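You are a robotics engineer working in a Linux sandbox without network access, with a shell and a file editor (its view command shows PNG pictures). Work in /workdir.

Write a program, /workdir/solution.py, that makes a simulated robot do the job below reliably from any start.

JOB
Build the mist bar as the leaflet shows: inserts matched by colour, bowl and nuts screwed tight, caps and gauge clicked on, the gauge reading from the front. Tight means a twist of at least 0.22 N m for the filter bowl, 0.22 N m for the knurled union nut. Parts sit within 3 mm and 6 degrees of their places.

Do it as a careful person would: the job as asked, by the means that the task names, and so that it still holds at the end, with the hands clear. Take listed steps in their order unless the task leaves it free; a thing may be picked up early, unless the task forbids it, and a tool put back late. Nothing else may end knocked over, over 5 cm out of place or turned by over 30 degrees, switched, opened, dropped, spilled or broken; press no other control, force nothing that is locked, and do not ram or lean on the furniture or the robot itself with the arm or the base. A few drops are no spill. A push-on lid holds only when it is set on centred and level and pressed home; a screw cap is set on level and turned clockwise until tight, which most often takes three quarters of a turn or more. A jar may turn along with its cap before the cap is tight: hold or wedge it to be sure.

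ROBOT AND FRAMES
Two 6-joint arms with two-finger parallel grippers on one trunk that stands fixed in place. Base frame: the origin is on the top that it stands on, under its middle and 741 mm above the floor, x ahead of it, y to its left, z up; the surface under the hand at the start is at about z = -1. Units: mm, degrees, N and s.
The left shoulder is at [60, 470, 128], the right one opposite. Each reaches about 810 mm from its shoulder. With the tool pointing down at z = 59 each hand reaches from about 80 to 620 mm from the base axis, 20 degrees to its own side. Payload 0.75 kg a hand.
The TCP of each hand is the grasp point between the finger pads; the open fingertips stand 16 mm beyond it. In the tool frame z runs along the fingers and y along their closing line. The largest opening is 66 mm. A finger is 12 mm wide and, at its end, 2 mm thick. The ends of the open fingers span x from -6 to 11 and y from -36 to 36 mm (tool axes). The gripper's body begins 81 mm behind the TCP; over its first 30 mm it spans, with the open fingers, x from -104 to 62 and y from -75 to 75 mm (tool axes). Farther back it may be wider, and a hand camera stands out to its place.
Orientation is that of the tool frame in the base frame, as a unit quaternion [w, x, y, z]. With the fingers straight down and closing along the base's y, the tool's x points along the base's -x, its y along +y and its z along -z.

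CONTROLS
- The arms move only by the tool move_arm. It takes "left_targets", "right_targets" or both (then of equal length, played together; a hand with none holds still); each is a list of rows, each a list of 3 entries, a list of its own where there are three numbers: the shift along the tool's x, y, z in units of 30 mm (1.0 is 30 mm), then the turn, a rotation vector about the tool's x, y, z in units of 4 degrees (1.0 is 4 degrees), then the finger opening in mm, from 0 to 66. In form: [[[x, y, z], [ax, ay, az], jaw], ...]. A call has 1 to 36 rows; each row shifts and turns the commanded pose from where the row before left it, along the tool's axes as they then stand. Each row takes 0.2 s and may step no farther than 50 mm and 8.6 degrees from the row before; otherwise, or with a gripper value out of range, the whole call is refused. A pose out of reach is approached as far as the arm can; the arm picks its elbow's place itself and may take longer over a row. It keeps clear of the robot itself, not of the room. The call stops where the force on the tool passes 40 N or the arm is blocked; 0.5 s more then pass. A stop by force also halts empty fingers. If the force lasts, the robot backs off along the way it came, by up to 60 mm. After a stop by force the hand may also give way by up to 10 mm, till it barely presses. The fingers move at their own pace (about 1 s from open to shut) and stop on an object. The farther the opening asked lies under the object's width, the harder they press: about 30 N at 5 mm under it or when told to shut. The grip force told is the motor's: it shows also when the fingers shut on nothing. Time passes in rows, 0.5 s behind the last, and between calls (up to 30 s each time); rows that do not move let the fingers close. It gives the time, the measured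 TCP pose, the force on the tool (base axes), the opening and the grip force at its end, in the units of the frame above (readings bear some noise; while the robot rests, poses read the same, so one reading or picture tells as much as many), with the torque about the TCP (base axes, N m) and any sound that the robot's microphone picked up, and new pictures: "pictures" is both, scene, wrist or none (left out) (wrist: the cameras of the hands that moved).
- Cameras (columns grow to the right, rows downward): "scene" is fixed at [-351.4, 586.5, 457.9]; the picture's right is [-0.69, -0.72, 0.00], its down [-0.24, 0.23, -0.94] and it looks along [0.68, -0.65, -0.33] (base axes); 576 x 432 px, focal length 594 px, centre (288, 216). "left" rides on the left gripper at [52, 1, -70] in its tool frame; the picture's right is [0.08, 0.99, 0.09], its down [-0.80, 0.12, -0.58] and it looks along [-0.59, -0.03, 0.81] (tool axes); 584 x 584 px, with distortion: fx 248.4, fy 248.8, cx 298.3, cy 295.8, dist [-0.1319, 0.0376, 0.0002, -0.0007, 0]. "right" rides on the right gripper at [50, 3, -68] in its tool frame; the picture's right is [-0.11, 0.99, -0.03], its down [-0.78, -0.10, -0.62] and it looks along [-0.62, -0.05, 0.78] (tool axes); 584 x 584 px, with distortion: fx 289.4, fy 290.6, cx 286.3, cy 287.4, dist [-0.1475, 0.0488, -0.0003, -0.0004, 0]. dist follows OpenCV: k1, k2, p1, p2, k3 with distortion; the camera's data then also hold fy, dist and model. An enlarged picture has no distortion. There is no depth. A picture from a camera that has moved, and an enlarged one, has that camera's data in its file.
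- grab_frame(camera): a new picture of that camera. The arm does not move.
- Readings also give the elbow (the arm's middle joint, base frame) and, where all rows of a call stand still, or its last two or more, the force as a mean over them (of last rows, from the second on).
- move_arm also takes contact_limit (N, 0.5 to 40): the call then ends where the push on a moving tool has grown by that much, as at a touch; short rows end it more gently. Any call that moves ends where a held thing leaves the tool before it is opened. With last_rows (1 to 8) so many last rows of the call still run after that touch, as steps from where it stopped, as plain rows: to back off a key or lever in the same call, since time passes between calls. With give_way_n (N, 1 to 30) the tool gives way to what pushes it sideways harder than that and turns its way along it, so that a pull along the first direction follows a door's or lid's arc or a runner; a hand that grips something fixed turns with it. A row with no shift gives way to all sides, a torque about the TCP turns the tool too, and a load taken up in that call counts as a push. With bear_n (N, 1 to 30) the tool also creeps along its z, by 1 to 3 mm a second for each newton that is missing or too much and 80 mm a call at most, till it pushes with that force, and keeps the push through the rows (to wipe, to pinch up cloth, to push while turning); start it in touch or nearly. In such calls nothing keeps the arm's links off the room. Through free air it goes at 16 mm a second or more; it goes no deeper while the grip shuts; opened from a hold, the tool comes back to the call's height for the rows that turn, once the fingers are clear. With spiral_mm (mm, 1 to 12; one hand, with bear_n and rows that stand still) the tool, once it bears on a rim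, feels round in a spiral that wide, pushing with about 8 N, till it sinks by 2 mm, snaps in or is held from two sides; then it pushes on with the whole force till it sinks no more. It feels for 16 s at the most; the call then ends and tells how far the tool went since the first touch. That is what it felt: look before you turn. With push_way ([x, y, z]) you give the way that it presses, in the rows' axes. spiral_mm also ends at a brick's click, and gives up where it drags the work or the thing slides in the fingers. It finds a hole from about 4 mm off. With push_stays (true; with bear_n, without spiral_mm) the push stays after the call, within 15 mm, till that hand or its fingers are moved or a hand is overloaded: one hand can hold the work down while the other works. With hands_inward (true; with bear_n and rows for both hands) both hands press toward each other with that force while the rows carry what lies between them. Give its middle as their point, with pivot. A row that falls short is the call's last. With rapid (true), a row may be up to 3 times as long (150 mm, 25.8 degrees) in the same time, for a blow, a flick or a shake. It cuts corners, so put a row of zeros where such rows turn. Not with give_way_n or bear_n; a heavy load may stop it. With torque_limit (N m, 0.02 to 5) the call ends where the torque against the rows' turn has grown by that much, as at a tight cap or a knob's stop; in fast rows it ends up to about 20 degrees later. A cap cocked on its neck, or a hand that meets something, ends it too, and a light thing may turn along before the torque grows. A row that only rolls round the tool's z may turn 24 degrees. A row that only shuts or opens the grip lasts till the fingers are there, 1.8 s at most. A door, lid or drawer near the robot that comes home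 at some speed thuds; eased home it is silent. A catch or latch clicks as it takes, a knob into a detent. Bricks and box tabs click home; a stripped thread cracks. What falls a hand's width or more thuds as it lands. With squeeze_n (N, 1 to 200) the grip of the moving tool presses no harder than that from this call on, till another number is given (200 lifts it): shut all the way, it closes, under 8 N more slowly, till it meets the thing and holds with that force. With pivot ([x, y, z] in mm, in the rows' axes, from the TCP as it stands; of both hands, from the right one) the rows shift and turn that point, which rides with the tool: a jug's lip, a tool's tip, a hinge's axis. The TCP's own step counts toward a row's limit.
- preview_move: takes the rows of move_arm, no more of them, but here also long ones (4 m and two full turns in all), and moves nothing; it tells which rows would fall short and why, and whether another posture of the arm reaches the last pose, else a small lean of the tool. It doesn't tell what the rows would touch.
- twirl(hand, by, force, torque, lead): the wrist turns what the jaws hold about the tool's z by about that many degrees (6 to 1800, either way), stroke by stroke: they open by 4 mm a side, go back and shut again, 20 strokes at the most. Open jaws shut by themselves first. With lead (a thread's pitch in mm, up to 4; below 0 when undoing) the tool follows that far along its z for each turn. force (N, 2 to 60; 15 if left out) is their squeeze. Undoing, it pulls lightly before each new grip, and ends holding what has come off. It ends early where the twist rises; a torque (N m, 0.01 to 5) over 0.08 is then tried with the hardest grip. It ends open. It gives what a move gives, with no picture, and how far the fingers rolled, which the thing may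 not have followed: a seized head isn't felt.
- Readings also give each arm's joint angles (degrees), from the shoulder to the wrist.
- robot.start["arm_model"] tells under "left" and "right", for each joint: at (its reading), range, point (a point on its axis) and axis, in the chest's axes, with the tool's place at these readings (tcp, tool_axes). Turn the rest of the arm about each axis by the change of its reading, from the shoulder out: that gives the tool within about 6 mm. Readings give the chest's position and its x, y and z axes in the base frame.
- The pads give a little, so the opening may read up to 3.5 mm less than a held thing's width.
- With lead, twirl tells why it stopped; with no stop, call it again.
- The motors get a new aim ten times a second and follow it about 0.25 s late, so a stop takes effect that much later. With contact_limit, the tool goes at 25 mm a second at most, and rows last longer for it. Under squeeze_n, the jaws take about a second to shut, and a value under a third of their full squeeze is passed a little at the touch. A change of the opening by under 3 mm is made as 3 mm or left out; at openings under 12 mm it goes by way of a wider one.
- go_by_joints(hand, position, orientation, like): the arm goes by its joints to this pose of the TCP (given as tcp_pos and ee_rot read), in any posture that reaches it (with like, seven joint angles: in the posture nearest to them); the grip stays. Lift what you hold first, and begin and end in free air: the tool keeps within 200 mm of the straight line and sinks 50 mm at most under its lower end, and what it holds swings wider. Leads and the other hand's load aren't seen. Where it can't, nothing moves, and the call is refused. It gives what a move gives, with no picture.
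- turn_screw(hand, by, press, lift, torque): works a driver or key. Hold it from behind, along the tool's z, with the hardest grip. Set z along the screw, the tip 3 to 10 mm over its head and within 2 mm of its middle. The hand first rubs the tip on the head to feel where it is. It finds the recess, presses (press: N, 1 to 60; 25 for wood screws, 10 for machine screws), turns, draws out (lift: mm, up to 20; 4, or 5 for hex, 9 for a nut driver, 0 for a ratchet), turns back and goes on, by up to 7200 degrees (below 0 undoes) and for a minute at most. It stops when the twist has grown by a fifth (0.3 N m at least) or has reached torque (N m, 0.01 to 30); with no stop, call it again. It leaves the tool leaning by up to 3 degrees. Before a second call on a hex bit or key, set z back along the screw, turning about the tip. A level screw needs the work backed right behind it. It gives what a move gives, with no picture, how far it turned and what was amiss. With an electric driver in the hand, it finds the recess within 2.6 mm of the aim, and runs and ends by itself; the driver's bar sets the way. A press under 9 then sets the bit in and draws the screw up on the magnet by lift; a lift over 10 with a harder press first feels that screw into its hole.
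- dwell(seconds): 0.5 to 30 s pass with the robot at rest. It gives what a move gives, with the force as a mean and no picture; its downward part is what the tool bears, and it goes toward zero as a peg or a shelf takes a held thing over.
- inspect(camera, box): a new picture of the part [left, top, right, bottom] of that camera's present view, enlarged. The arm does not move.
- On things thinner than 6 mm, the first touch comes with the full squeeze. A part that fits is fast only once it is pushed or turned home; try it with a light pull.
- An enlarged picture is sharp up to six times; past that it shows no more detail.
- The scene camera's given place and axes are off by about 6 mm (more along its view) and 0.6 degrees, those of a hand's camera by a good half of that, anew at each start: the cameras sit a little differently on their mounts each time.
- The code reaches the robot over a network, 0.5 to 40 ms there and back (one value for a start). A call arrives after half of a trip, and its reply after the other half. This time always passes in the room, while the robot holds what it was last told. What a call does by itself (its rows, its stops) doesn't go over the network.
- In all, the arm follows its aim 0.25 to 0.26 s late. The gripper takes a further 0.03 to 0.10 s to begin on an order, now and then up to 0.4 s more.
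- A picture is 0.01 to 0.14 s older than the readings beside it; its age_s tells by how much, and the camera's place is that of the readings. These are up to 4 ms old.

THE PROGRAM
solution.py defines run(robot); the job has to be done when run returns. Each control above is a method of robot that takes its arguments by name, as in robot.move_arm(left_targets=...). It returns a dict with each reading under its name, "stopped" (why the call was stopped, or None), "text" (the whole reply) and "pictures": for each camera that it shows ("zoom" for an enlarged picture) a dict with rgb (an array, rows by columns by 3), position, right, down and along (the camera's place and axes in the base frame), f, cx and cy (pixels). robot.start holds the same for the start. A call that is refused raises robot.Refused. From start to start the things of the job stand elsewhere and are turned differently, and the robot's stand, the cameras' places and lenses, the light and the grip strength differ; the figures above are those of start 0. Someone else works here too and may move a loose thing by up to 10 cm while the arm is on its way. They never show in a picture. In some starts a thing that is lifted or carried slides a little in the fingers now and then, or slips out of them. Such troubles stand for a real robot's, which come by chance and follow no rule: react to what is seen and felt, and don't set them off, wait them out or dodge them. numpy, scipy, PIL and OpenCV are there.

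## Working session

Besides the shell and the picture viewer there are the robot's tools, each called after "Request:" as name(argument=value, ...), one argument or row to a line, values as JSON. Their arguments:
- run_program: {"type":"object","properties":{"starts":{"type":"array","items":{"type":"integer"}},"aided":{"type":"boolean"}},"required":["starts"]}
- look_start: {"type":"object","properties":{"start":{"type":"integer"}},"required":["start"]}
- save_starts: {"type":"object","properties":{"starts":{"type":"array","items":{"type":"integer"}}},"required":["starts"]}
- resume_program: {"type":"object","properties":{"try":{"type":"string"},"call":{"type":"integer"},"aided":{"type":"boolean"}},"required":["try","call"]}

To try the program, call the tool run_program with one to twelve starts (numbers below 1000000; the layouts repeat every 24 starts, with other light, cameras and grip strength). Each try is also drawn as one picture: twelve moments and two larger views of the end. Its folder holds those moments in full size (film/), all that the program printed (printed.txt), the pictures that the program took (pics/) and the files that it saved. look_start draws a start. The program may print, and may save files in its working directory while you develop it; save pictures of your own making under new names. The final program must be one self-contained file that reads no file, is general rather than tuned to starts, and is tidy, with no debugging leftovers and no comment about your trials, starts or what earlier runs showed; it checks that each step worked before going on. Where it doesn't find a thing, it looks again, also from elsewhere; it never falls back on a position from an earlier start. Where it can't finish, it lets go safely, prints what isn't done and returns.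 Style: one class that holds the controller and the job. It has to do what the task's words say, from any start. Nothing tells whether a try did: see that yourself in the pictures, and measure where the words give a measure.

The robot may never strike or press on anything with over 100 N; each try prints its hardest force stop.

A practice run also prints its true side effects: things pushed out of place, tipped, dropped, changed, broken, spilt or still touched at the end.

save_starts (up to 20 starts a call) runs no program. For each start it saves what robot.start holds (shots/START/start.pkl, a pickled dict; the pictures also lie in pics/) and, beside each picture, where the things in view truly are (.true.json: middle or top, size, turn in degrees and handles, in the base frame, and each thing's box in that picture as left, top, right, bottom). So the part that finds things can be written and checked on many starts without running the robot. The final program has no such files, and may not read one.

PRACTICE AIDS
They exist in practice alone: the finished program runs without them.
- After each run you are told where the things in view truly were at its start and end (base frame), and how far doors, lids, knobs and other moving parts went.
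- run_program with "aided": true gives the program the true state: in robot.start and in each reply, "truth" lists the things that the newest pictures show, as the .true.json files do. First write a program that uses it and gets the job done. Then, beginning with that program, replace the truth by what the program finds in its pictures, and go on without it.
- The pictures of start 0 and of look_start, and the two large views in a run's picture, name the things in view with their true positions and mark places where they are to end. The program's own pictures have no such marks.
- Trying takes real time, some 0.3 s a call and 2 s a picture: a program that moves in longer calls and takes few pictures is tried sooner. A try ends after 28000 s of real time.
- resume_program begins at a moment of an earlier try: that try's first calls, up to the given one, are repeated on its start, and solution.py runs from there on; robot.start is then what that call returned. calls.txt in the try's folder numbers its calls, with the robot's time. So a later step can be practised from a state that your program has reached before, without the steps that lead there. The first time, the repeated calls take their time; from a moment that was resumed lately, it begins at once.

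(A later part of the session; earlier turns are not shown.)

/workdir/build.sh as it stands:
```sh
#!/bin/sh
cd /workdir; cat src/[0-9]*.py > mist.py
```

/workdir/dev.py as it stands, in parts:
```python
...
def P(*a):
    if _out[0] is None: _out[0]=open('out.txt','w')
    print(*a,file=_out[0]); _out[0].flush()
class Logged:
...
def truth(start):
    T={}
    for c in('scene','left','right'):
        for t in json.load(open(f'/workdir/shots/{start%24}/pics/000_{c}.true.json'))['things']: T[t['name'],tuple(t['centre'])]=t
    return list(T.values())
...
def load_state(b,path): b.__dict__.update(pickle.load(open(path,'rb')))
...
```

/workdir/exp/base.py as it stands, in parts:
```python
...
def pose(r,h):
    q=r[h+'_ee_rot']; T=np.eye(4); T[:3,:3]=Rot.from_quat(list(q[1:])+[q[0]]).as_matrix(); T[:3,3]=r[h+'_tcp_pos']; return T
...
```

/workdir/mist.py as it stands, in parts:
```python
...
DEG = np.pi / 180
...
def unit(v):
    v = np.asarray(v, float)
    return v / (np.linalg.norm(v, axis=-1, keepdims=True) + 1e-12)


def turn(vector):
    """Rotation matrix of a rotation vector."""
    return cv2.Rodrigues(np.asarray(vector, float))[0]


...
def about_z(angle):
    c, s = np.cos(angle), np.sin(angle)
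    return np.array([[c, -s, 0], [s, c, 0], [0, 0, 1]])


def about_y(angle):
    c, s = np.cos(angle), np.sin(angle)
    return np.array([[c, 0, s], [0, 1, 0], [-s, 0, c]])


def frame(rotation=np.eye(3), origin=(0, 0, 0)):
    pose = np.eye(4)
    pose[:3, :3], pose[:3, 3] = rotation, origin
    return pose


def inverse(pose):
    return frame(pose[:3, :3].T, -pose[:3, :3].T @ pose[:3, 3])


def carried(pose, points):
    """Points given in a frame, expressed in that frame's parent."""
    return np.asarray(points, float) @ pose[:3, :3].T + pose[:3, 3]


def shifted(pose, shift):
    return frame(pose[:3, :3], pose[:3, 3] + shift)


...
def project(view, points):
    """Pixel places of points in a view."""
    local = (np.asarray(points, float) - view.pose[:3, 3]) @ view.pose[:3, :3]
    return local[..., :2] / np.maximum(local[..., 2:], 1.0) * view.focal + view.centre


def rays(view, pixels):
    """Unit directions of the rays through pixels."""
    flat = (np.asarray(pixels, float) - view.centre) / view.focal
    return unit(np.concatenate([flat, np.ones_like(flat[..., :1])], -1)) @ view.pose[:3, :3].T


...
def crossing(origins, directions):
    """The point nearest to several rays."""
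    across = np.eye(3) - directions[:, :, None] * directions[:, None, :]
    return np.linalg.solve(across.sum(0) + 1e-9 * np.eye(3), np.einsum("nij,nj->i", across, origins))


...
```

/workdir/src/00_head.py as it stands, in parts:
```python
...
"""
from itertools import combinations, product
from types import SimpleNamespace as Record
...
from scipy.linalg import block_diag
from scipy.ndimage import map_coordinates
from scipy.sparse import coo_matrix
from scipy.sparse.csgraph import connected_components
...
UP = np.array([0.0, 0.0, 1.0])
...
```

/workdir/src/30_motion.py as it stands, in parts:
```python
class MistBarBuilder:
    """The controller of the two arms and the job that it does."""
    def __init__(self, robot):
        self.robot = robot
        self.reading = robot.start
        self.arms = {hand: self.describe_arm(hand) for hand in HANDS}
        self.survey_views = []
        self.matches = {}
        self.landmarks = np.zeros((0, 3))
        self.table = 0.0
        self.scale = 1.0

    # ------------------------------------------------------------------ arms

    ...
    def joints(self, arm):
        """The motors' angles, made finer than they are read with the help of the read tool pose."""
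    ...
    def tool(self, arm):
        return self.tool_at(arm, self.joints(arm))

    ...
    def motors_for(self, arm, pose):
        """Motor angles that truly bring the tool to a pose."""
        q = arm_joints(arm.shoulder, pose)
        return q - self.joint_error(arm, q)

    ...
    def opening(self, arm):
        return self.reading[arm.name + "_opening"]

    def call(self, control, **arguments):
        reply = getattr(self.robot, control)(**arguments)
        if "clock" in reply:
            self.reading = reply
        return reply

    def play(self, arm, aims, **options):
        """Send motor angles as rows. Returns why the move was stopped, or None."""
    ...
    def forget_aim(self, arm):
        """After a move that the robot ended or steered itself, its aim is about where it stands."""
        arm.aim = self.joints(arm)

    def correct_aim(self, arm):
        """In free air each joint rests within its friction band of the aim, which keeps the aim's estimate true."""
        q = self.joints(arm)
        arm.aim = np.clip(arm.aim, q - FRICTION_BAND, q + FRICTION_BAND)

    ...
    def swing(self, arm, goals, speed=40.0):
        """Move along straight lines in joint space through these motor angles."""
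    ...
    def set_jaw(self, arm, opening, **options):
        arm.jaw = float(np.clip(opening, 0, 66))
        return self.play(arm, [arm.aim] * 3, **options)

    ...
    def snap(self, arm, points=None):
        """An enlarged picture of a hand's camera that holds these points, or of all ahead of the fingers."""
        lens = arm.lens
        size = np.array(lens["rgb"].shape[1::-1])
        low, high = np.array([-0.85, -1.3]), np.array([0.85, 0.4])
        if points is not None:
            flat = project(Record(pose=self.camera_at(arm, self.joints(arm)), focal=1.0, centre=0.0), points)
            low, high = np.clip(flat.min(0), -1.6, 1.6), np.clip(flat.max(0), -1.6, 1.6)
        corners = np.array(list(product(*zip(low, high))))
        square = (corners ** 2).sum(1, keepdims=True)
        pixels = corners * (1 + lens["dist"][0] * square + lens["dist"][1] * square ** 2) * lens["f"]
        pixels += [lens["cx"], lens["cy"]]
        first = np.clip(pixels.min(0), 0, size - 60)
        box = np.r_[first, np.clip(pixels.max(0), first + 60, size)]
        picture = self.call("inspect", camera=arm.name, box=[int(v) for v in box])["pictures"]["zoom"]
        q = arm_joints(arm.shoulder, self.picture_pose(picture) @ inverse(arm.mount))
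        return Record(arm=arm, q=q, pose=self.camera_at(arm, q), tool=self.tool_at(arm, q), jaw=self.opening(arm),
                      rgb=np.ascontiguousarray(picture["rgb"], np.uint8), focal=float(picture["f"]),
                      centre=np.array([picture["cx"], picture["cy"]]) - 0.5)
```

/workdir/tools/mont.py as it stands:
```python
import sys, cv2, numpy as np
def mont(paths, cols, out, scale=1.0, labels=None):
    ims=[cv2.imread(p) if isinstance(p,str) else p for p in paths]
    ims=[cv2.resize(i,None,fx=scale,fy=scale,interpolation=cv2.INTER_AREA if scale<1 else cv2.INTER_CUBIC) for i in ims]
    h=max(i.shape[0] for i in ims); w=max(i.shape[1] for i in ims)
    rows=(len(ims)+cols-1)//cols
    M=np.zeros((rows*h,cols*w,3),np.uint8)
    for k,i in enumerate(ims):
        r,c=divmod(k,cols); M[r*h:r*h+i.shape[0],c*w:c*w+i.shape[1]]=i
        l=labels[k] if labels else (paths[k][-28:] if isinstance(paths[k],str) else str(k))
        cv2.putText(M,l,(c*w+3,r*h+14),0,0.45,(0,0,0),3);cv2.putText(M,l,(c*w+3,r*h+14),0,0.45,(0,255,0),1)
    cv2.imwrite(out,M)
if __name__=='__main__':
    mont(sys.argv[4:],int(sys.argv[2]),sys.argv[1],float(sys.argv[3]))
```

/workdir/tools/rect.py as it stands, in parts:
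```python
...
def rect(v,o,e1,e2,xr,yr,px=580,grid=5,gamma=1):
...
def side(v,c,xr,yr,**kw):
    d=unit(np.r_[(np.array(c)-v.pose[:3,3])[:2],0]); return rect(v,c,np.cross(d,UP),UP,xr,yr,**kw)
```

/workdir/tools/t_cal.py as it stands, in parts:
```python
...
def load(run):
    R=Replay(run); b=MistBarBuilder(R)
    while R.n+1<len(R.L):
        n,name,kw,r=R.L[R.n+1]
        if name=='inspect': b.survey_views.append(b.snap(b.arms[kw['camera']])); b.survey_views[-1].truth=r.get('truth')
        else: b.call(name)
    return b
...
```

View /workdir/start0/pics/000_scene.png

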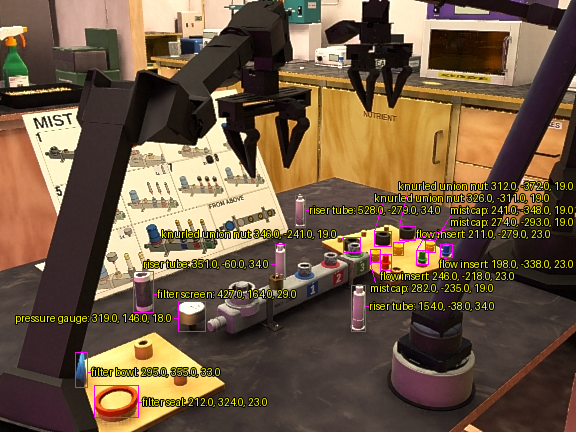

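```bash
cd /workdir && ls viz pics | head -80; python -c "
import sys; sys.path.insert(0,'tools')
from rect import *
arms,V=pickle.load(open('runs/011_start0/views.pkl','rb'))
print(list(V))
for t in truth(0): print({k:v for k,v in t.items() if k!='box'})
mont([V[k].rgb[:,:,::-1].copy() for k in ('barL0','barL1','barR0','barR1')],2,'viz/a.png',1.0,['barL0','barL1','barR0','barR1'])
"
```

```text
pics:

viz:
a.png
b.png
['g25_66_0', 'g25_66_1', 'g115_66_0', 'g115_66_1', 'g115_20_0', 'g115_20_1', 'g115_0_0', 'g115_0_1', 'f0', 'g0', 'p10', 'gauge0', 'barL0', 'f1', 'g1', 'p11', 'gauge1', 'barL1', 'f2', 'g2', 'p12', 'gauge2', 'barL2', 'screen0', 'screen1', 'gauge3', 'seal0', 'seal1', 'bowl0', 'bowl1', 'bowl2', 'p30', 'p20', 'riser0', 'barR0', 'p31', 'p21', 'riser1', 'barR1', 'p32', 'p22', 'riser2', 'barR2', 'cap0', 'nut0', 'insert0', 'cap1', 'nut1', 'insert1']
{'name': 'filter seal', 'centre': [212.0, 324.0, 23.0], 'size': [49.0, 49.0, 8.0], 'yaw': -161.0, 'tilt': 0, 'foot_top_z': [19.0, 27.0]}
{'name': 'filter screen', 'centre': [427.0, 164.0, 29.0], 'size': [25.0, 24.0, 60.0], 'yaw': 101.0, 'tilt': 0, 'foot_top_z': [-1.0, 58.0]}
{'name': 'flow insert', 'centre': [198.0, -338.0, 23.0], 'size': [20.0, 20.0, 28.0], 'yaw': -68.0, 'tilt': 0, 'foot_top_z': [9.0, 37.0]}
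{'name': 'riser tube', 'centre': [351.0, -60.0, 34.0], 'size': [21.0, 20.0, 70.0], 'yaw': -122.0, 'tilt': 0, 'foot_top_z': [-1.0, 68.0]}
{'name': 'flow insert', 'centre': [246.0, -218.0, 23.0], 'size': [20.0, 20.0, 28.0], 'yaw': -67.0, 'tilt': 0, 'foot_top_z': [9.0, 37.0]}
{'name': 'riser tube', 'centre': [154.0, -38.0, 34.0], 'size': [21.0, 20.0, 70.0], 'yaw': 45.0, 'tilt': 0, 'foot_top_z': [-1.0, 68.0]}
{'name': 'flow insert', 'centre': [211.0, -279.0, 23.0], 'size': [20.0, 20.0, 28.0], 'yaw': -130.0, 'tilt': 0, 'foot_top_z': [9.0, 37.0]}
{'name': 'riser tube', 'centre': [528.0, -279.0, 34.0], 'size': [21.0, 20.0, 70.0], 'yaw': -95.0, 'tilt': 0, 'foot_top_z': [-1.0, 68.0]}
{'name': 'filter bowl', 'centre': [295.0, 355.0, 33.0], 'size': [49.0, 49.0, 60.0], 'yaw': -109.0, 'tilt': 93, 'foot_top_z': [7.0, 58.0]}
{'name': 'pressure gauge', 'centre': [319.0, 146.0, 18.0], 'size': [40.0, 40.0, 38.0], 'yaw': -30.0, 'tilt': 0, 'foot_top_z': [-1.0, 37.0]}
{'name': 'knurled union nut', 'centre': [346.0, -241.0, 19.0], 'size': [32.0, 30.0, 20.0], 'yaw': 122.0, 'tilt': 0, 'foot_top_z': [9.0, 29.0]}
{'name': 'mist cap', 'centre': [282.0, -235.0, 19.0], 'size': [18.0, 18.0, 21.0], 'yaw': -11.0, 'tilt': 0, 'foot_top_z': [9.0, 30.0]}
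{'name': 'knurled union nut', 'centre': [326.0, -311.0, 19.0], 'size': [32.0, 30.0, 20.0], 'yaw': -35.0, 'tilt': 0, 'foot_top_z': [9.0, 29.0]}
{'name': 'mist cap', 'centre': [274.0, -293.0, 19.0], 'size': [18.0, 18.0, 21.0], 'yaw': 137.0, 'tilt': 0, 'foot_top_z': [9.0, 30.0]}
{'name': 'knurled union nut', 'centre': [312.0, -372.0, 19.0], 'size': [32.0, 30.0, 20.0], 'yaw': 91.0, 'tilt': 0, 'foot_top_z': [9.0, 29.0]}
{'name': 'mist cap', 'centre': [241.0, -348.0, 19.0], 'size': [18.0, 18.0, 21.0], 'yaw': -161.0, 'tilt': 0, 'foot_top_z': [9.0, 30.0]}
```

View /workdir/viz/a.png

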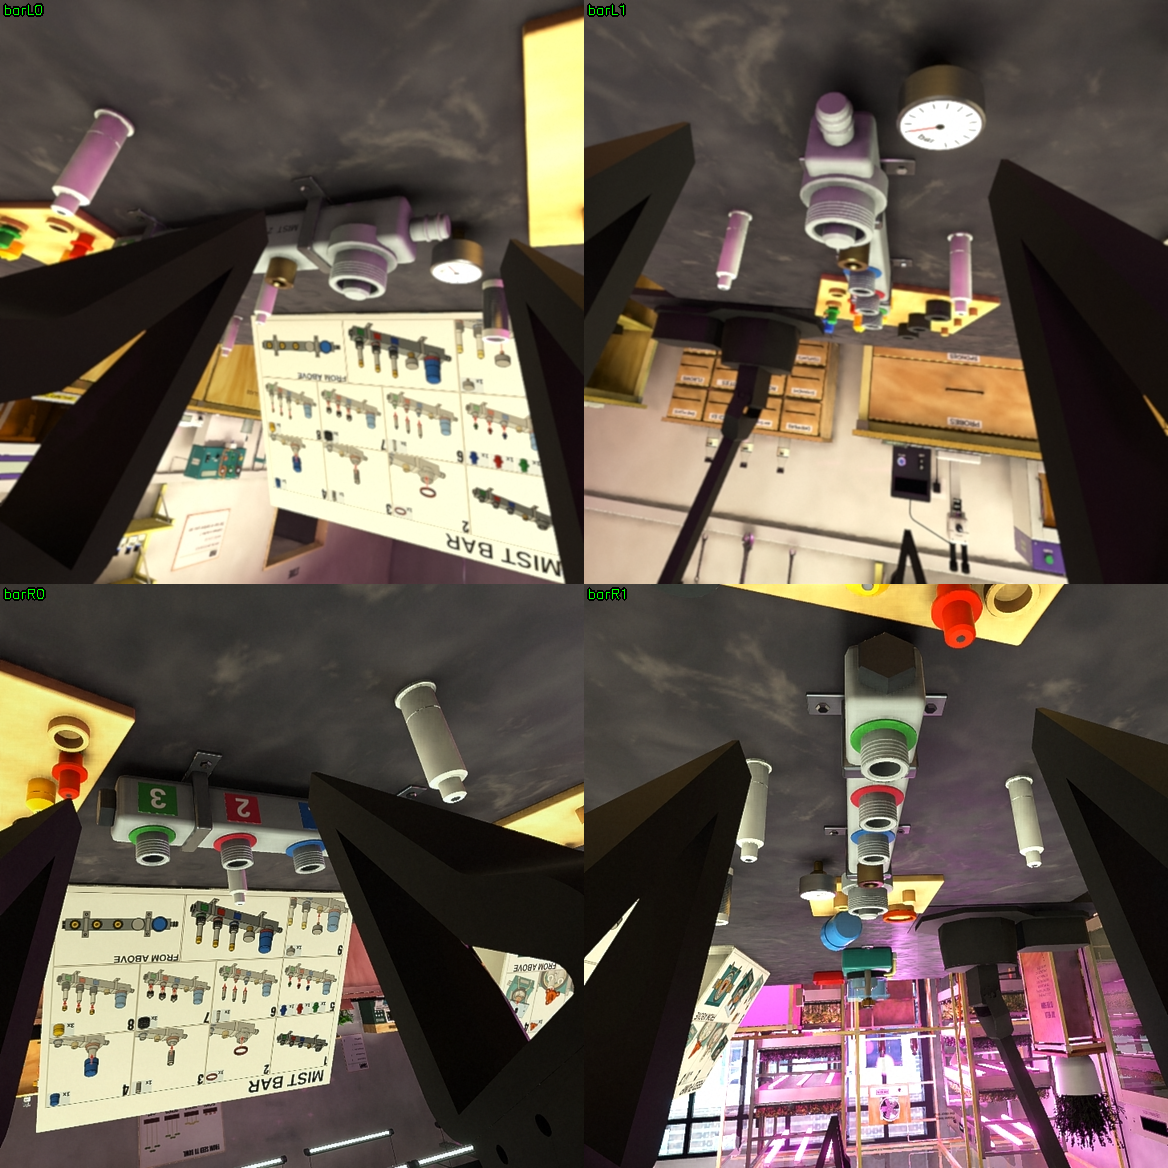

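```bash
cd /workdir && cat > /tmp/m1.py <<'E'
import sys; sys.path.insert(0,'/workdir/tools')
from rect import *
arms,V=pickle.load(open('/workdir/runs/011_start0/views.pkl','rb'))
def tri(o): return crossing(np.array([V[k].pose[:3,3] for k in o]),np.array([rays(V[k],p) for k,p in o.items()]))
F=dict(p3=tri(dict(barR0=(153,276),barR1=(302,184))),p2=tri(dict(barR0=(238,280),barR1=(294,237))),p1=tri(dict(barR0=(310,285),barR1=(290,274))),
 g=tri(dict(barL0=(280,284),barL1=(271,263))),f=tri(dict(barL0=(357,287),barL1=(255,232))))
if __name__=='__main__':
  for k,v in F.items(): print(k,v)
  z=lambda k:np.r_[F[k][:2],-1]
  mont([side(V['f0'],z('f'),(-35,35),(10,80)),side(V['f1'],z('f'),(-35,35),(10,80)),side(V['g0'],z('g'),(-25,25),(20,70)),
      side(V['p30'],z('p3'),(-20,20),(20,60)),side(V['p31'],z('p3'),(-20,20),(20,60)),rect(V['f2'],F['f'],[1,0,0],[0,1,0],(-35,35),(-35,35))],3,'/workdir/viz/a.png',0.85,list('abcdef'))
E
python /tmp/m1.py
```

```text
p3 [ 274.89 -163.55   62.59]
p2 [ 274.89 -101.59   61.63]
p1 [274.14 -41.04  62.59]
g [276.18  21.61  61.71]
f [274.18  89.05  68.08]
```

View /workdir/viz/a.png

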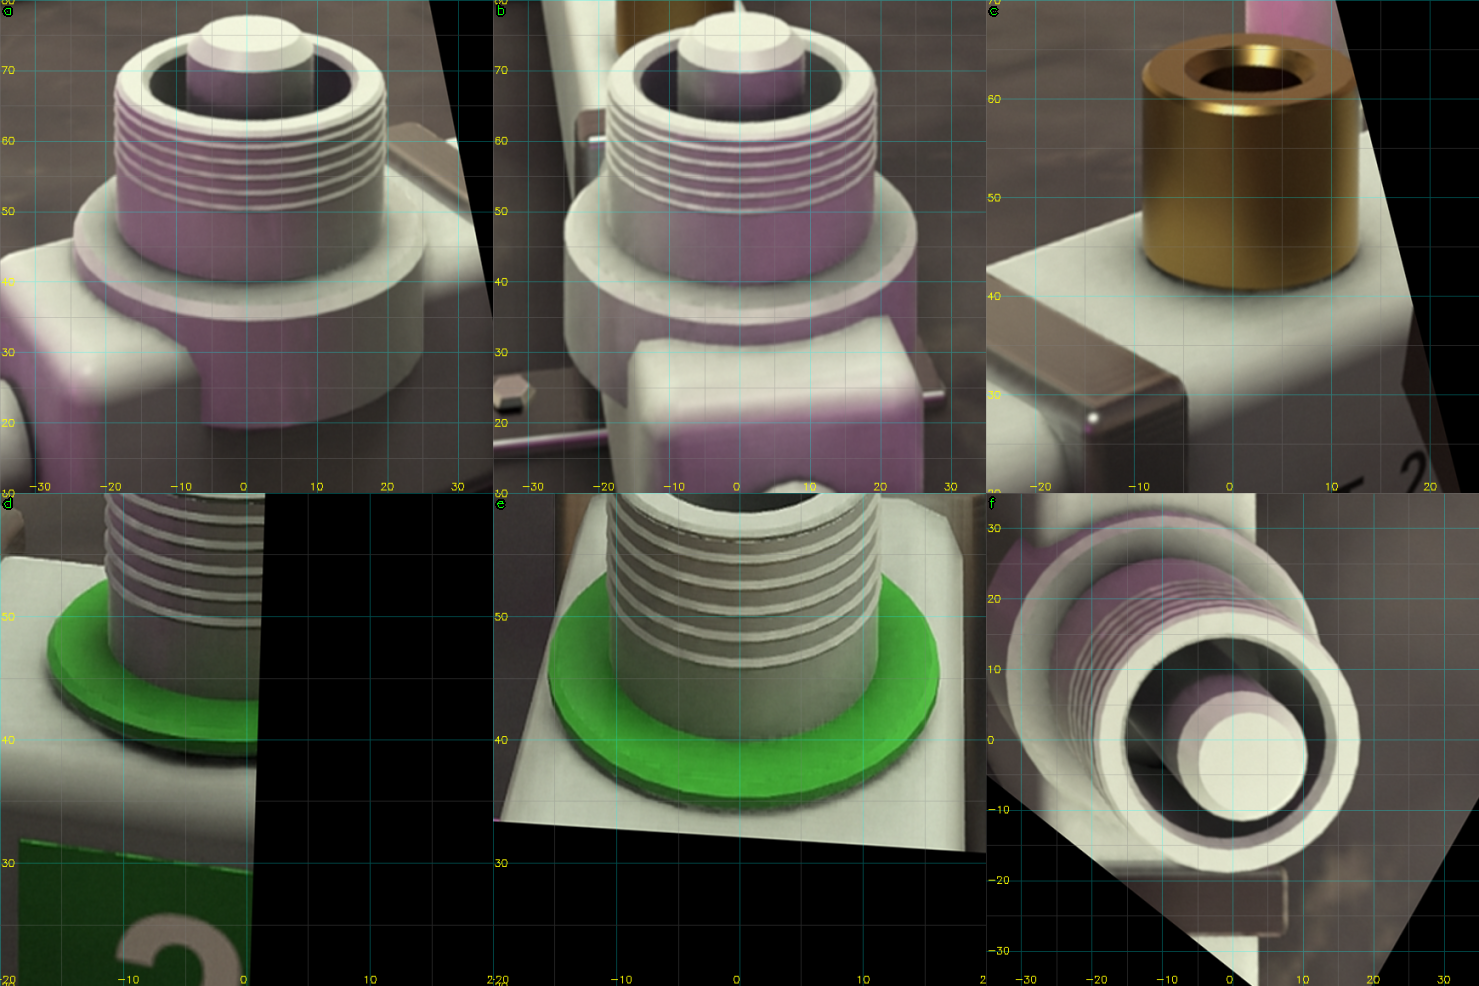

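```bash
cd /workdir && cat > /tmp/m2.py <<'E'
import sys; sys.path.insert(0,'/tmp')
from m1 import *
mont([side(V['screen0'],[427,164,-1],(-35,35),(-5,68)),side(V['riser0'],[351,-60,-1],(-38,38),(-5,76)),side(V['riser1'],[351,-60,-1],(-38,38),(-5,76)),side(V['gauge3'],[319,146,-1],(-25,25),(-5,48),gamma=.6),
 side(V['seal0'],[212,324,9],(-28,28),(-15,40)),side(V['cap0'],[282,-235,9],(-15,15),(-5,27)),side(V['nut0'],[346,-241,9],(-19,19),(-8,30),gamma=.5),side(V['insert0'],[246,-218,9],(-18,18),(-4,34)),
 rect(V['nut1'],[346,-241,29],[1,0,0],[0,1,0],(-20,20),(-20,20),gamma=.5),rect(V['screen1'],[427,164,59],[1,0,0],[0,1,0],(-20,20),(-20,20)),rect(V['seal1'],[212,324,27],[1,0,0],[0,1,0],(-30,30),(-30,30)),rect(V['p32'],F['p3'],[1,0,0],[0,1,0],(-20,20),(-20,20))],4,'/workdir/viz/a.png',0.72,list('abcdefghijkl'))
E
python /tmp/m2.py
```

```text
(no output)
```

View /workdir/viz/a.png

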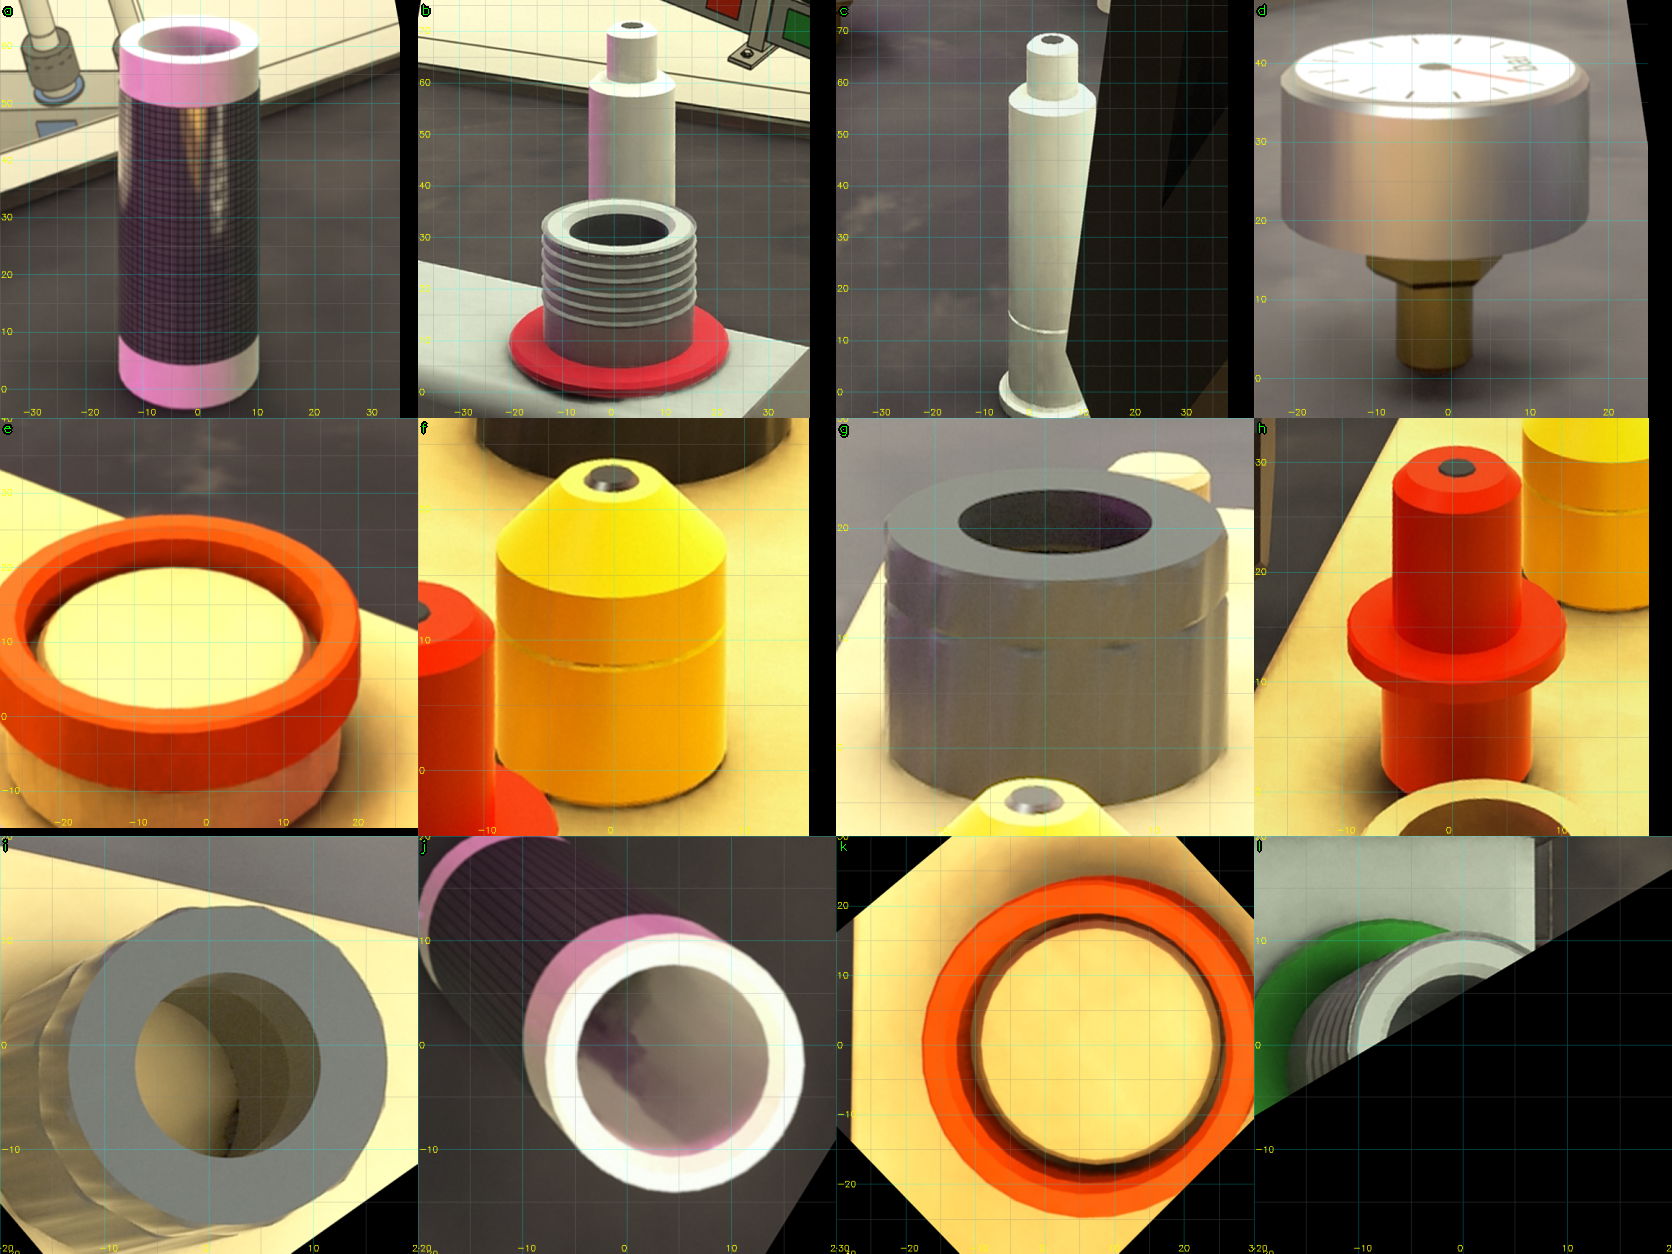

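```bash
cd /workdir
cat > src/05_shapes.py <<'E'

# Profiles (radius, height) at nominal size. The bar's necks count their height from the bench.
SHAPES = {
    "seal": [(20.8, 0), (23.9, 0), (24.5, 0.6), (24.5, 7.4), (23.9, 8), (20.8, 8), (19.4, 6.6), (19.4, 1.4)],
    "screen": [(9.3, 0), (12.2, 0), (12.2, 8), (12.2, 52), (12.2, 59.3), (11.5, 60), (9.3, 60)],
    "bowl": [(19.4, 0), (24.5, 0), (24.5, 16), (22, 18), (22, 56), (18, 60), (0, 60), (0, 56), (19.4, 56)],
    "insert": [(0, 0), (6, 0), (7, 1), (7, 12), (10, 12), (10, 14), (5.8, 14), (5.8, 27), (4.5, 28), (1.6, 28), (0, 28)],
    "riser": [(6.2, 0), (10, 0), (10, 2), (8.3, 2), (8.3, 57.5), (5, 60), (5, 69), (3.8, 70), (2, 70), (0, 70),
              (0, 15), (6.2, 15)],
    "nut": [(11.4, 0), (15.3, 0), (15.3, 20), (8.8, 20), (8.8, 14), (11.4, 14)],
    "cap": [(5.3, 0), (9, 0), (9, 15.5), (4, 21), (2, 21), (0, 21), (0, 10), (5.3, 10)],
    "gauge": [(0, 0), (5, 0), (5, 11), (8, 11), (8, 18), (20, 18), (20, 36.5), (18.3, 38), (0, 38)],
    "filter": [(0, 30), (25, 30), (25, 46.5), (24, 47.5), (19, 47.5), (19, 68), (18, 69), (14.5, 69), (14.5, 55),
               (9, 55), (9, 73.8), (7.3, 75.5), (0, 75.5)],
    "socket": [(5.3, 45), (11, 45), (11, 62), (10, 63), (6.6, 63), (5.3, 61.7)],
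    "port": [(7.3, 45), (16, 45), (16, 47), (11, 47), (11, 62), (10, 63), (8.3, 63), (7.3, 62)],
}
E
cat > src/20_shape.py <<'E'


@lru_cache(None)
def distance_map(kind):
    """Signed distance from a shape's surface, by height (from -20) and radius, eight cells to the mm."""
    solid = np.zeros((960, 400), np.uint8)
    cv2.fillPoly(solid, [((np.array(SHAPES[kind]) + (0, 20)) * 8).round().astype(np.int32)], 1)
    return (cv2.distanceTransform(1 - solid, cv2.DIST_L2, 5) - cv2.distanceTransform(solid, cv2.DIST_L2, 5)) / 8


def circle(radius, height, angles):
    return np.stack(np.broadcast_arrays(radius * np.cos(angles), radius * np.sin(angles), height), -1)
E
cat > src/50_outline.py <<'E'

    # ------------------------------------------------------------------ outlines

    def distance_to(self, thing, points):
        local = (points - thing.pose[:3, 3]) @ thing.pose[:3, :3] * (8 / self.scale)
        row = np.clip(local[..., 2] + 160.5, 0, 959).astype(int)
        column = np.minimum(np.hypot(local[..., 0], local[..., 1]) + 0.5, 399).astype(int)
        return distance_map(thing.kind)[row, column] * self.scale

    def creases(self, thing, eye):
        """Points on a thing's rims and on its silhouette from an eye, and the directions of these lines."""
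        profile = np.array(SHAPES[thing.kind]) * self.scale
        x, y, z = carried(inverse(thing.pose), eye)
        points, tangents = [], []
        for (r0, z0), (r1, z1) in zip(profile, np.roll(profile, -1, 0)):
            if r0 > 0:
                angles = np.linspace(0, 2 * np.pi, int(8 + 2.5 * r0), endpoint=False)
                points.append(circle(r0, z0, angles))
                tangents.append(circle(1, 0, angles + np.pi / 2))
            cosine = (r0 + (r1 - r0) * (z - z0) / (z1 - z0)) / (np.hypot(x, y) + 1e-6) if z1 > z0 + 1.5 else 1
            for side in (-1, 1) if abs(cosine) < 1 else ():
                low, high = circle(np.r_[r0, r1], np.r_[z0, z1], np.arctan2(y, x) + side * np.arccos(cosine))
                points.append(np.linspace(low, high, int(3 + (z1 - z0) / 2))[1:-1])
                tangents.append(np.tile(unit(high - low), (len(points[-1]), 1)))
        return carried(thing.pose, np.vstack(points)), np.vstack(tangents) @ thing.pose[:3, :3].T

    def free_mask(self, view):
        """The part of a view that the hand's own fingers leave free."""
        if not hasattr(view, "free"):
            view.free = np.zeros(view.rgb.shape[:2], np.uint8)
            view.free[3:-3, 3:-3] = 1
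            for side in (-1, 1):
                rings = [[(x, side * (view.jaw / 2 + y), z) for x in (back - 0.5, front + 0.5) for y in (inner, outer)]
                         for z, back, front, inner, outer in FINGER]
                pixels = project(view, carried(view.tool, rings)).clip(-9999, 9999).astype(np.int32)
                for k in range(len(rings) - 1):
                    cv2.fillConvexPoly(view.free, cv2.convexHull(pixels[k:k + 2].reshape(-1, 2)), 0)
        return view.free

    def in_sight(self, view, points, things=()):
        """Which points a view shows, with the fingers and these things in the way."""
        free = self.free_mask(view)
        column, row = np.clip(project(view, points).round(), 0, np.array(free.shape[::-1]) - 1).astype(int).T
        seen = free[row, column] > 0
        if len(things):
            near = points[seen, None]
            probes = near + unit(view.pose[:3, 3] - near) * (0.6 + np.arange(24)[:, None] ** 1.5 * 0.7)
            seen[seen] = np.min([self.distance_to(thing, probes).min(1) for thing in things], 0) > -0.2
        return seen

    def edge_scans(self, view, points, tangents, reach):
        """The edge strength across a line at each point, and how many cells it moves as the point moves a mm."""
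        pixels = project(view, points)
        along = unit(project(view, points + 0.1 * tangents) - pixels)
        across = along[:, ::-1] * (1, -1)
        cell = max(0.3, reach / SCAN * view.focal / np.linalg.norm(points.mean(0) - view.pose[:3, 3]))
        blur = max(0.8, 0.8 * cell)
        if not hasattr(view, "tones"):
            view.tones = np.sqrt(view.rgb.astype(np.float32) + 8)
        image = cv2.GaussianBlur(view.tones, (0, 0), blur)
        scan = pixels[:, None] + across[:, None] * np.arange(-SCAN, SCAN + 1)[:, None] * cell
        step = max(1.5, 1.5 * blur)

        def tone(ahead, aside):
            where = (scan + (ahead * across + aside * along)[:, None] * step).astype(np.float32)
            return cv2.remap(image, where, None, cv2.INTER_LINEAR, borderMode=cv2.BORDER_REPLICATE)

        a, b, c, d = tone(1, 1.5), tone(1, -1.5), tone(-1, 1.5), tone(-1, -1.5)
        change = np.maximum(0, np.linalg.norm(a + b - c - d, axis=2) - 0.7 * np.linalg.norm(a - b + c - d, axis=2)) / 2
        peak = cv2.dilate(change, np.ones((1, 2 * int(2.5 * step / cell) + 1)))
        strength = change ** 2 / (peak + 0.4) ** 2
        strength[:, [0, -1]] = strength.mean()
        slope = [((project(view, points + 0.1 * axis) - pixels) * across).sum(1) for axis in np.eye(3)]
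        return strength, np.array(slope).T * 10 / cell

    def best_change(self, strength, slope):
        """The change, in units of its expected size, that lays most points on edges; and the score there."""
        rows = np.arange(len(strength)) * strength.shape[1]
        flat = strength.ravel()
        slope = slope.astype(np.float32)
        size = slope.shape[1]

        def scores(changes):
            place = np.clip(changes.astype(np.float32) @ slope.T + SCAN, 0, 2 * SCAN - 0.01)
            cell = place.astype(int)
            low = flat[cell + rows]
            return (low + (flat[cell + rows + 1] - low) * (place - cell)).mean(1) - 0.004 * (changes ** 2).sum(1)

        best = np.zeros((1, size))
        for width, count, keep in ((0.4, 1500, 12), (0.15, 600, 6), (0.07, 300, 3), (0.04, 200, 1), (0.02, 150, 1),
                                   (0.01, 100, 1), (0.004, 100, 1)):
            spread = np.linalg.cholesky(np.linalg.inv(slope.T @ slope / len(slope) / SCAN ** 2 + np.eye(size) / 9))
            changes = np.vstack([best, best[np.arange(count) % len(best)] + self.dice[:count, :size] @ spread.T * width])
            best = changes[np.argsort(-scores(changes))[:keep]]
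        return best[0], float(scores(best)[0])

    def fit(self, things, views, freedom, reaches=(6.0, 2.0), hiding=()):
        """Move things as one body till their outlines lie on the views' edges. Returns how well they do.

        Each row of freedom is a shift, a turn about the first thing's middle and a growth, at its expected size.
        """
        score = 0.0
        for reach in reaches:
            middle = self.middle(things[0])
            strengths, slopes = [], []
            for view in views:
                points, tangents = map(np.vstack, zip(*[self.creases(thing, view.pose[:3, 3]) for thing in things]))
                seen = self.in_sight(view, points, [*things, *hiding, *view.held])
                if seen.sum() >= 12:
                    strength, slope = self.edge_scans(view, points[seen], tangents[seen], reach)
                    lever = points[seen] - middle
                    strengths.append(strength)
                    slopes.append(np.c_[slope, np.cross(lever, slope), (lever * slope).sum(1)] @ freedom.T)
            if not strengths:
                return 0.0
            change, score = self.best_change(np.vstack(strengths), np.vstack(slopes))
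            change = change @ freedom
            rotation, growth = turn(change[3:6]), 1 + change[6]
            for thing in things:
                origin = middle + change[:3] + rotation @ (thing.pose[:3, 3] - middle) * growth
                thing.pose = frame(rotation @ thing.pose[:3, :3], origin)
            self.scale *= growth
        return score

    def height(self, thing):
        return max(z for _, z in SHAPES[thing.kind]) * self.scale

    def radius(self, thing):
        return max(r for r, _ in SHAPES[thing.kind]) * self.scale

    def middle(self, thing):
        return carried(thing.pose, UP * self.height(thing) / 2)
E
python - <<'E'
import re
p='/workdir/src/00_head.py'; s=open(p).read()
s=s.replace("from itertools import","from functools import lru_cache\nfrom itertools import").replace("from scipy.ndimage import map_coordinates\n","")
s+='''
# A finger in sections along the tool's z: its back and front (x), and its inner and outer face beyond the opening.
FINGER = [(16, -0.5, 9, 0, 1.5), (0, -7, 13, 1.3, 8), (-20, -15, 17, 3, 17), (-37, -22, 21, 4.5, 24),
          (-55, -27, 30, 6, 27)]
SCAN = 24
'''
open(p,'w').write(s)
p='/workdir/src/30_motion.py'; s=open(p).read()
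s=s.replace("        self.scale = 1.0\n","        self.scale = 1.0\n        self.dice = np.random.default_rng(0).standard_normal((2000, 7))\n")
open(p,'w').write(s)
E
./build.sh
cat > tools/draw.py <<'E'
import sys; sys.path.insert(0,'/workdir'); sys.path.insert(0,'/workdir/tools')
from rect import *
def blank(state=None):
    b=MistBarBuilder.__new__(MistBarBuilder); b.scale=1.; b.table=0.; b.dice=np.random.default_rng(0).standard_normal((2000,7))
    if state: load_state(b,state)
    return b
def draw(b,v,things,hiding=(),size=400,crop=True,gamma=.75,margin=1.25):
    pts=np.vstack([b.creases(t,v.pose[:3,3])[0] for t in things]); ok=b.in_sight(v,pts,[*things,*hiding,*getattr(v,'held',[])]); uv=project(v,pts)
    lo,hi=(uv.min(0).clip(0,584),uv.max(0).clip(0,584)) if crop else (np.zeros(2),np.full(2,584/margin)); c=(lo+hi)/2 if crop else np.full(2,292); w=max(20,(hi-lo).max()*margin); k=size/w
    M=np.array([[-k,0,size/2+k*c[0]],[0,-k,size/2+k*c[1]]])
    im=cv2.warpAffine((255*(v.rgb[:,:,::-1]/255.)**gamma).astype(np.uint8),M,(size,size),flags=cv2.INTER_CUBIC)
    for p in uv[ok]@M[:,:2].T+M[:,2]: cv2.circle(im,tuple(int(x) for x in (p*16).round()),18,(0,255,0) ,-1,cv2.LINE_AA,4)
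    return im
def FR(*s): return np.diag(np.r_[s,np.zeros(7-len(s))])[np.flatnonzero(s)]
E
cat > /tmp/m3.py <<'E'
import sys; sys.path.insert(0,'/tmp')
from m1 import *
from draw import *
b=blank()
for v in V.values(): v.held=[]
T=lambda k,p:Record(kind=k,pose=frame(np.eye(3),p))
S=dict(f=(T('filter',[274,89,-1]),'f0 f1 f2'),g=(T('socket',[275,21,-1]),'g0 g1 g2'),p3=(T('port',[275,-163,-1]),'p30 p31 p32 barR0 barR1 barR2'),p2=(T('port',[275,-101,-1]),'p20 p21 p22 riser0 p31 p32 barR0 barR1 barR2'),
screen=(T('screen',[427,164,-1]),'screen0 screen1'),gauge=(T('gauge',[319,146,-1]),'gauge0 gauge1 gauge2 gauge3'),seal=(T('seal',[214,324,19]),'seal0 seal1'),riser=(T('riser',[351,-60,-1]),'riser0 riser1 riser2'),
cap=(T('cap',[282,-235,9]),'cap0 cap1'),nut=(T('nut',[346,-241,9]),'nut0 nut1'),insert=(T('insert',[246,-218,9]),'insert0 insert1'))
if __name__=='__main__':
  ims=[]
  for n,(t,vs) in S.items():
    vs=[V[k] for k in vs.split()]; t0=time.time(); s=b.fit([t],vs,FR(4,4,4),(10,3,1.5)); print(n,round(s,2),t.pose[:3,3],round(time.time()-t0,2))
    ims.append(draw(b,vs[dict(p2=3,gauge=3,riser=2,p3=1).get(n,0)],[t]))
  mont(ims,4,'/workdir/viz/a.png',1,list(S))
E
python /tmp/m3.py
```

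```text
f 0.26 [274.    88.37  -1.14] 0.29
g 0.32 [274.19  20.94  -0.56] 0.1
p3 0.37 [ 275.09 -163.58    0.29] 0.32
p2 0.34 [ 274.8  -102.1    -0.01] 0.47
screen 0.27 [431.49 162.46  -0.72] 0.1
gauge 0.29 [324.26 144.57  -0.63] 0.17
seal 0.44 [218.11 322.88  18.14] 0.14
riser 0.29 [354.23 -62.98  -0.73] 0.18
cap 0.36 [ 285.84 -234.99    6.01] 0.07
nut 0.33 [ 347.68 -242.1     9.05] 0.09
insert 0.26 [ 248.89 -219.8    10.34] 0.1
```

View /workdir/viz/a.png

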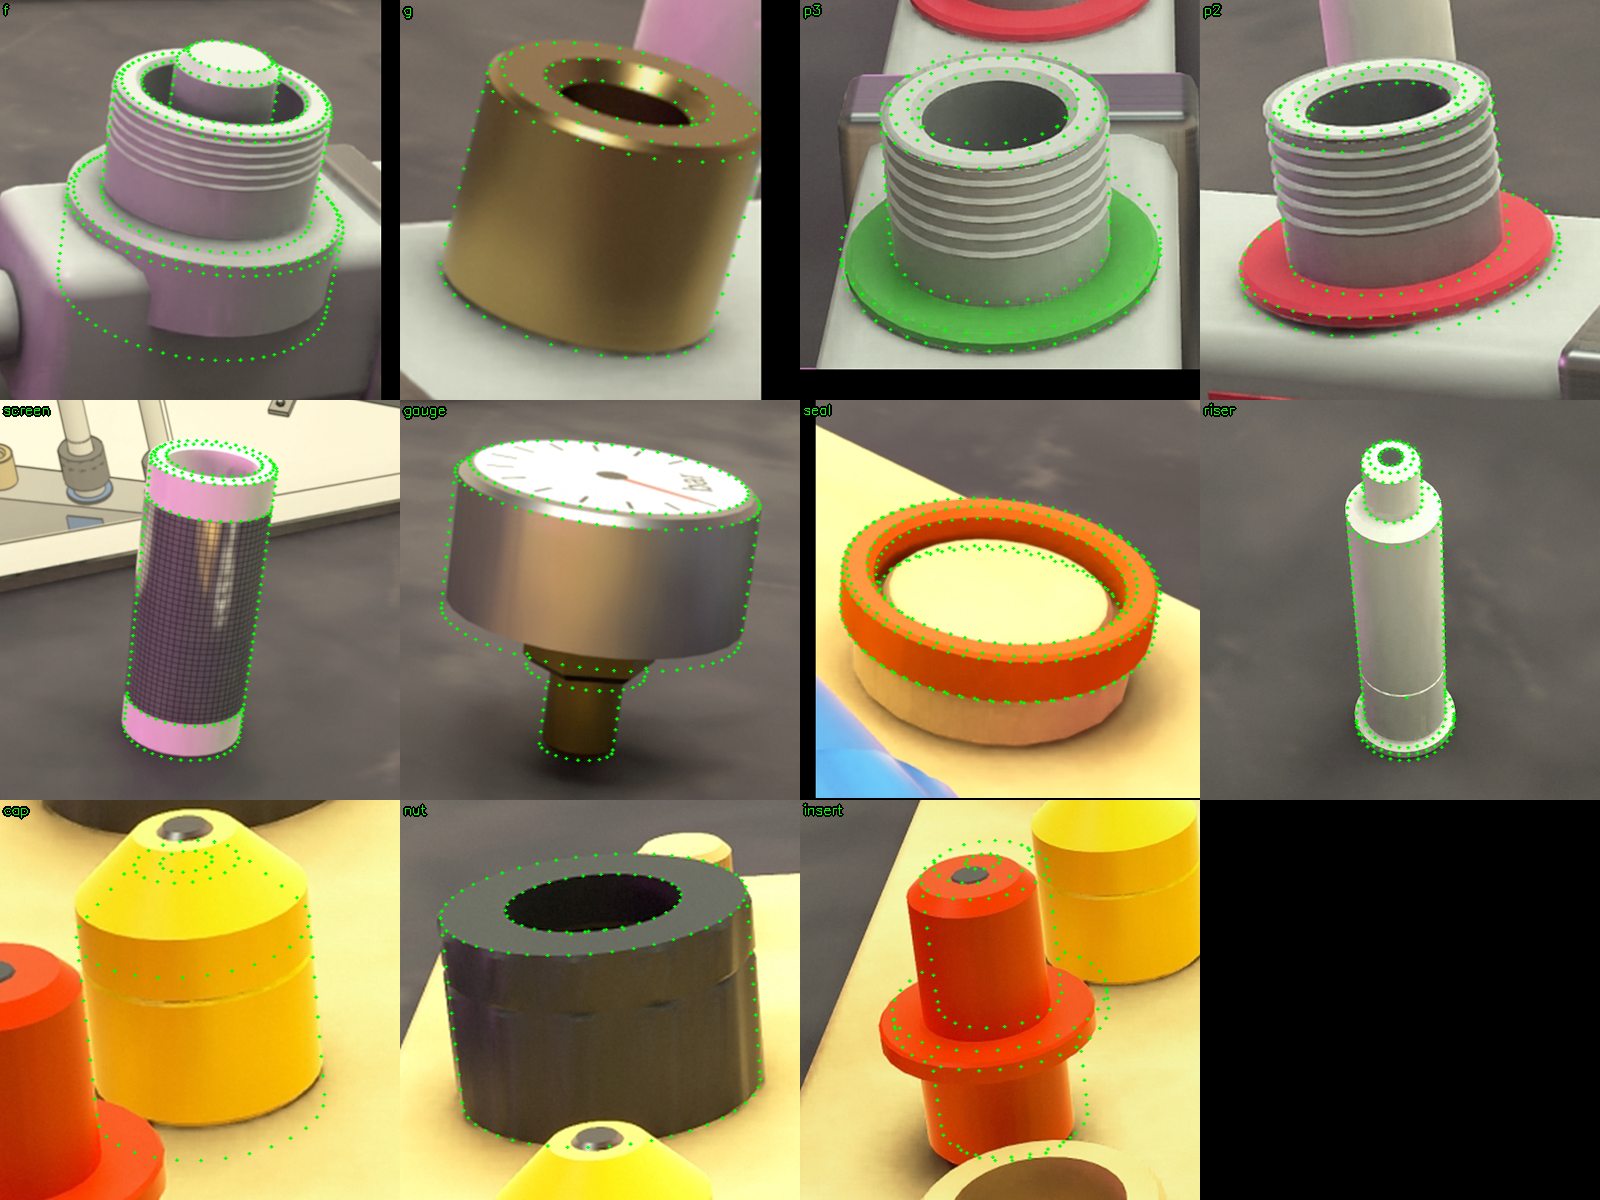

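```bash
cd /workdir && cat >> dev.py <<'E'
def resumed(robot,state,cls=None):
    b=(cls or MistBarBuilder).__new__(cls or MistBarBuilder); b.robot=Logged(robot); b.dice=np.random.default_rng(0).standard_normal((2000,7)); load_state(b,state)
    b.call('dwell',seconds=0.5)
    for a in b.arms.values(): b.correct_aim(a)
    return b
def cube(c,r): return np.array(c)+np.array([[1,0,0],[-1,0,0],[0,1,0],[0,-1,0],[0,0,1],[0,0,-1]])*r*1.2
E
sed -i 's/centre=np.array(\[picture\["cx"\], picture\["cy"\]\]) - 0.5)/centre=np.array([picture["cx"], picture["cy"]]) - 0.5, held=[])/' src/30_motion.py; ./build.sh
cat > solution.py <<'E'
import sys; sys.path.insert(0,'/workdir')
from dev import *
def run(robot):
    b=resumed(robot,'/workdir/state/s0.pkl'); L,R=b.arms['left'],b.arms['right']; V={}; D=[]
    for a in (L,R): b.forget_aim(a)
    def go(a,T): b.swing(a,[b.motors_for(a,T)])
    try:
        for a,c in((L,[290,300,110]),(R,[290,-300,90])):
            T=frame(about_z(-a.side*40*DEG)@about_y(np.pi),c); go(a,shifted(T,[0,0,100])); go(a,T)
            for j in (66,40,20,0):
                b.set_jaw(a,j); V[a.name,j]=b.snap(a,cube(carried(b.tool(a),[0,0,5]),max(22,j/2+8))); P(a.name,j,b.opening(a))
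        a=R; T=frame(about_z(60*DEG)@about_y(np.pi),[275,-101,120]); go(a,T); q0=a.aim.copy()
        for d in np.r_[np.arange(1,13),np.arange(11,-13,-1),[-12,-12]]*0.08:
            q=q0+d*DEG*np.array([1,2.2,1,1,1,1]); b.play(a,[q]); P(round(d,2),(b.joints(a)-q0)/DEG,(b.joints(a)-q)/DEG,b.reading['right_force'])
    finally: pickle.dump((b.arms,V),open('views.pkl','wb'))
E
```

```text
(no output)
```

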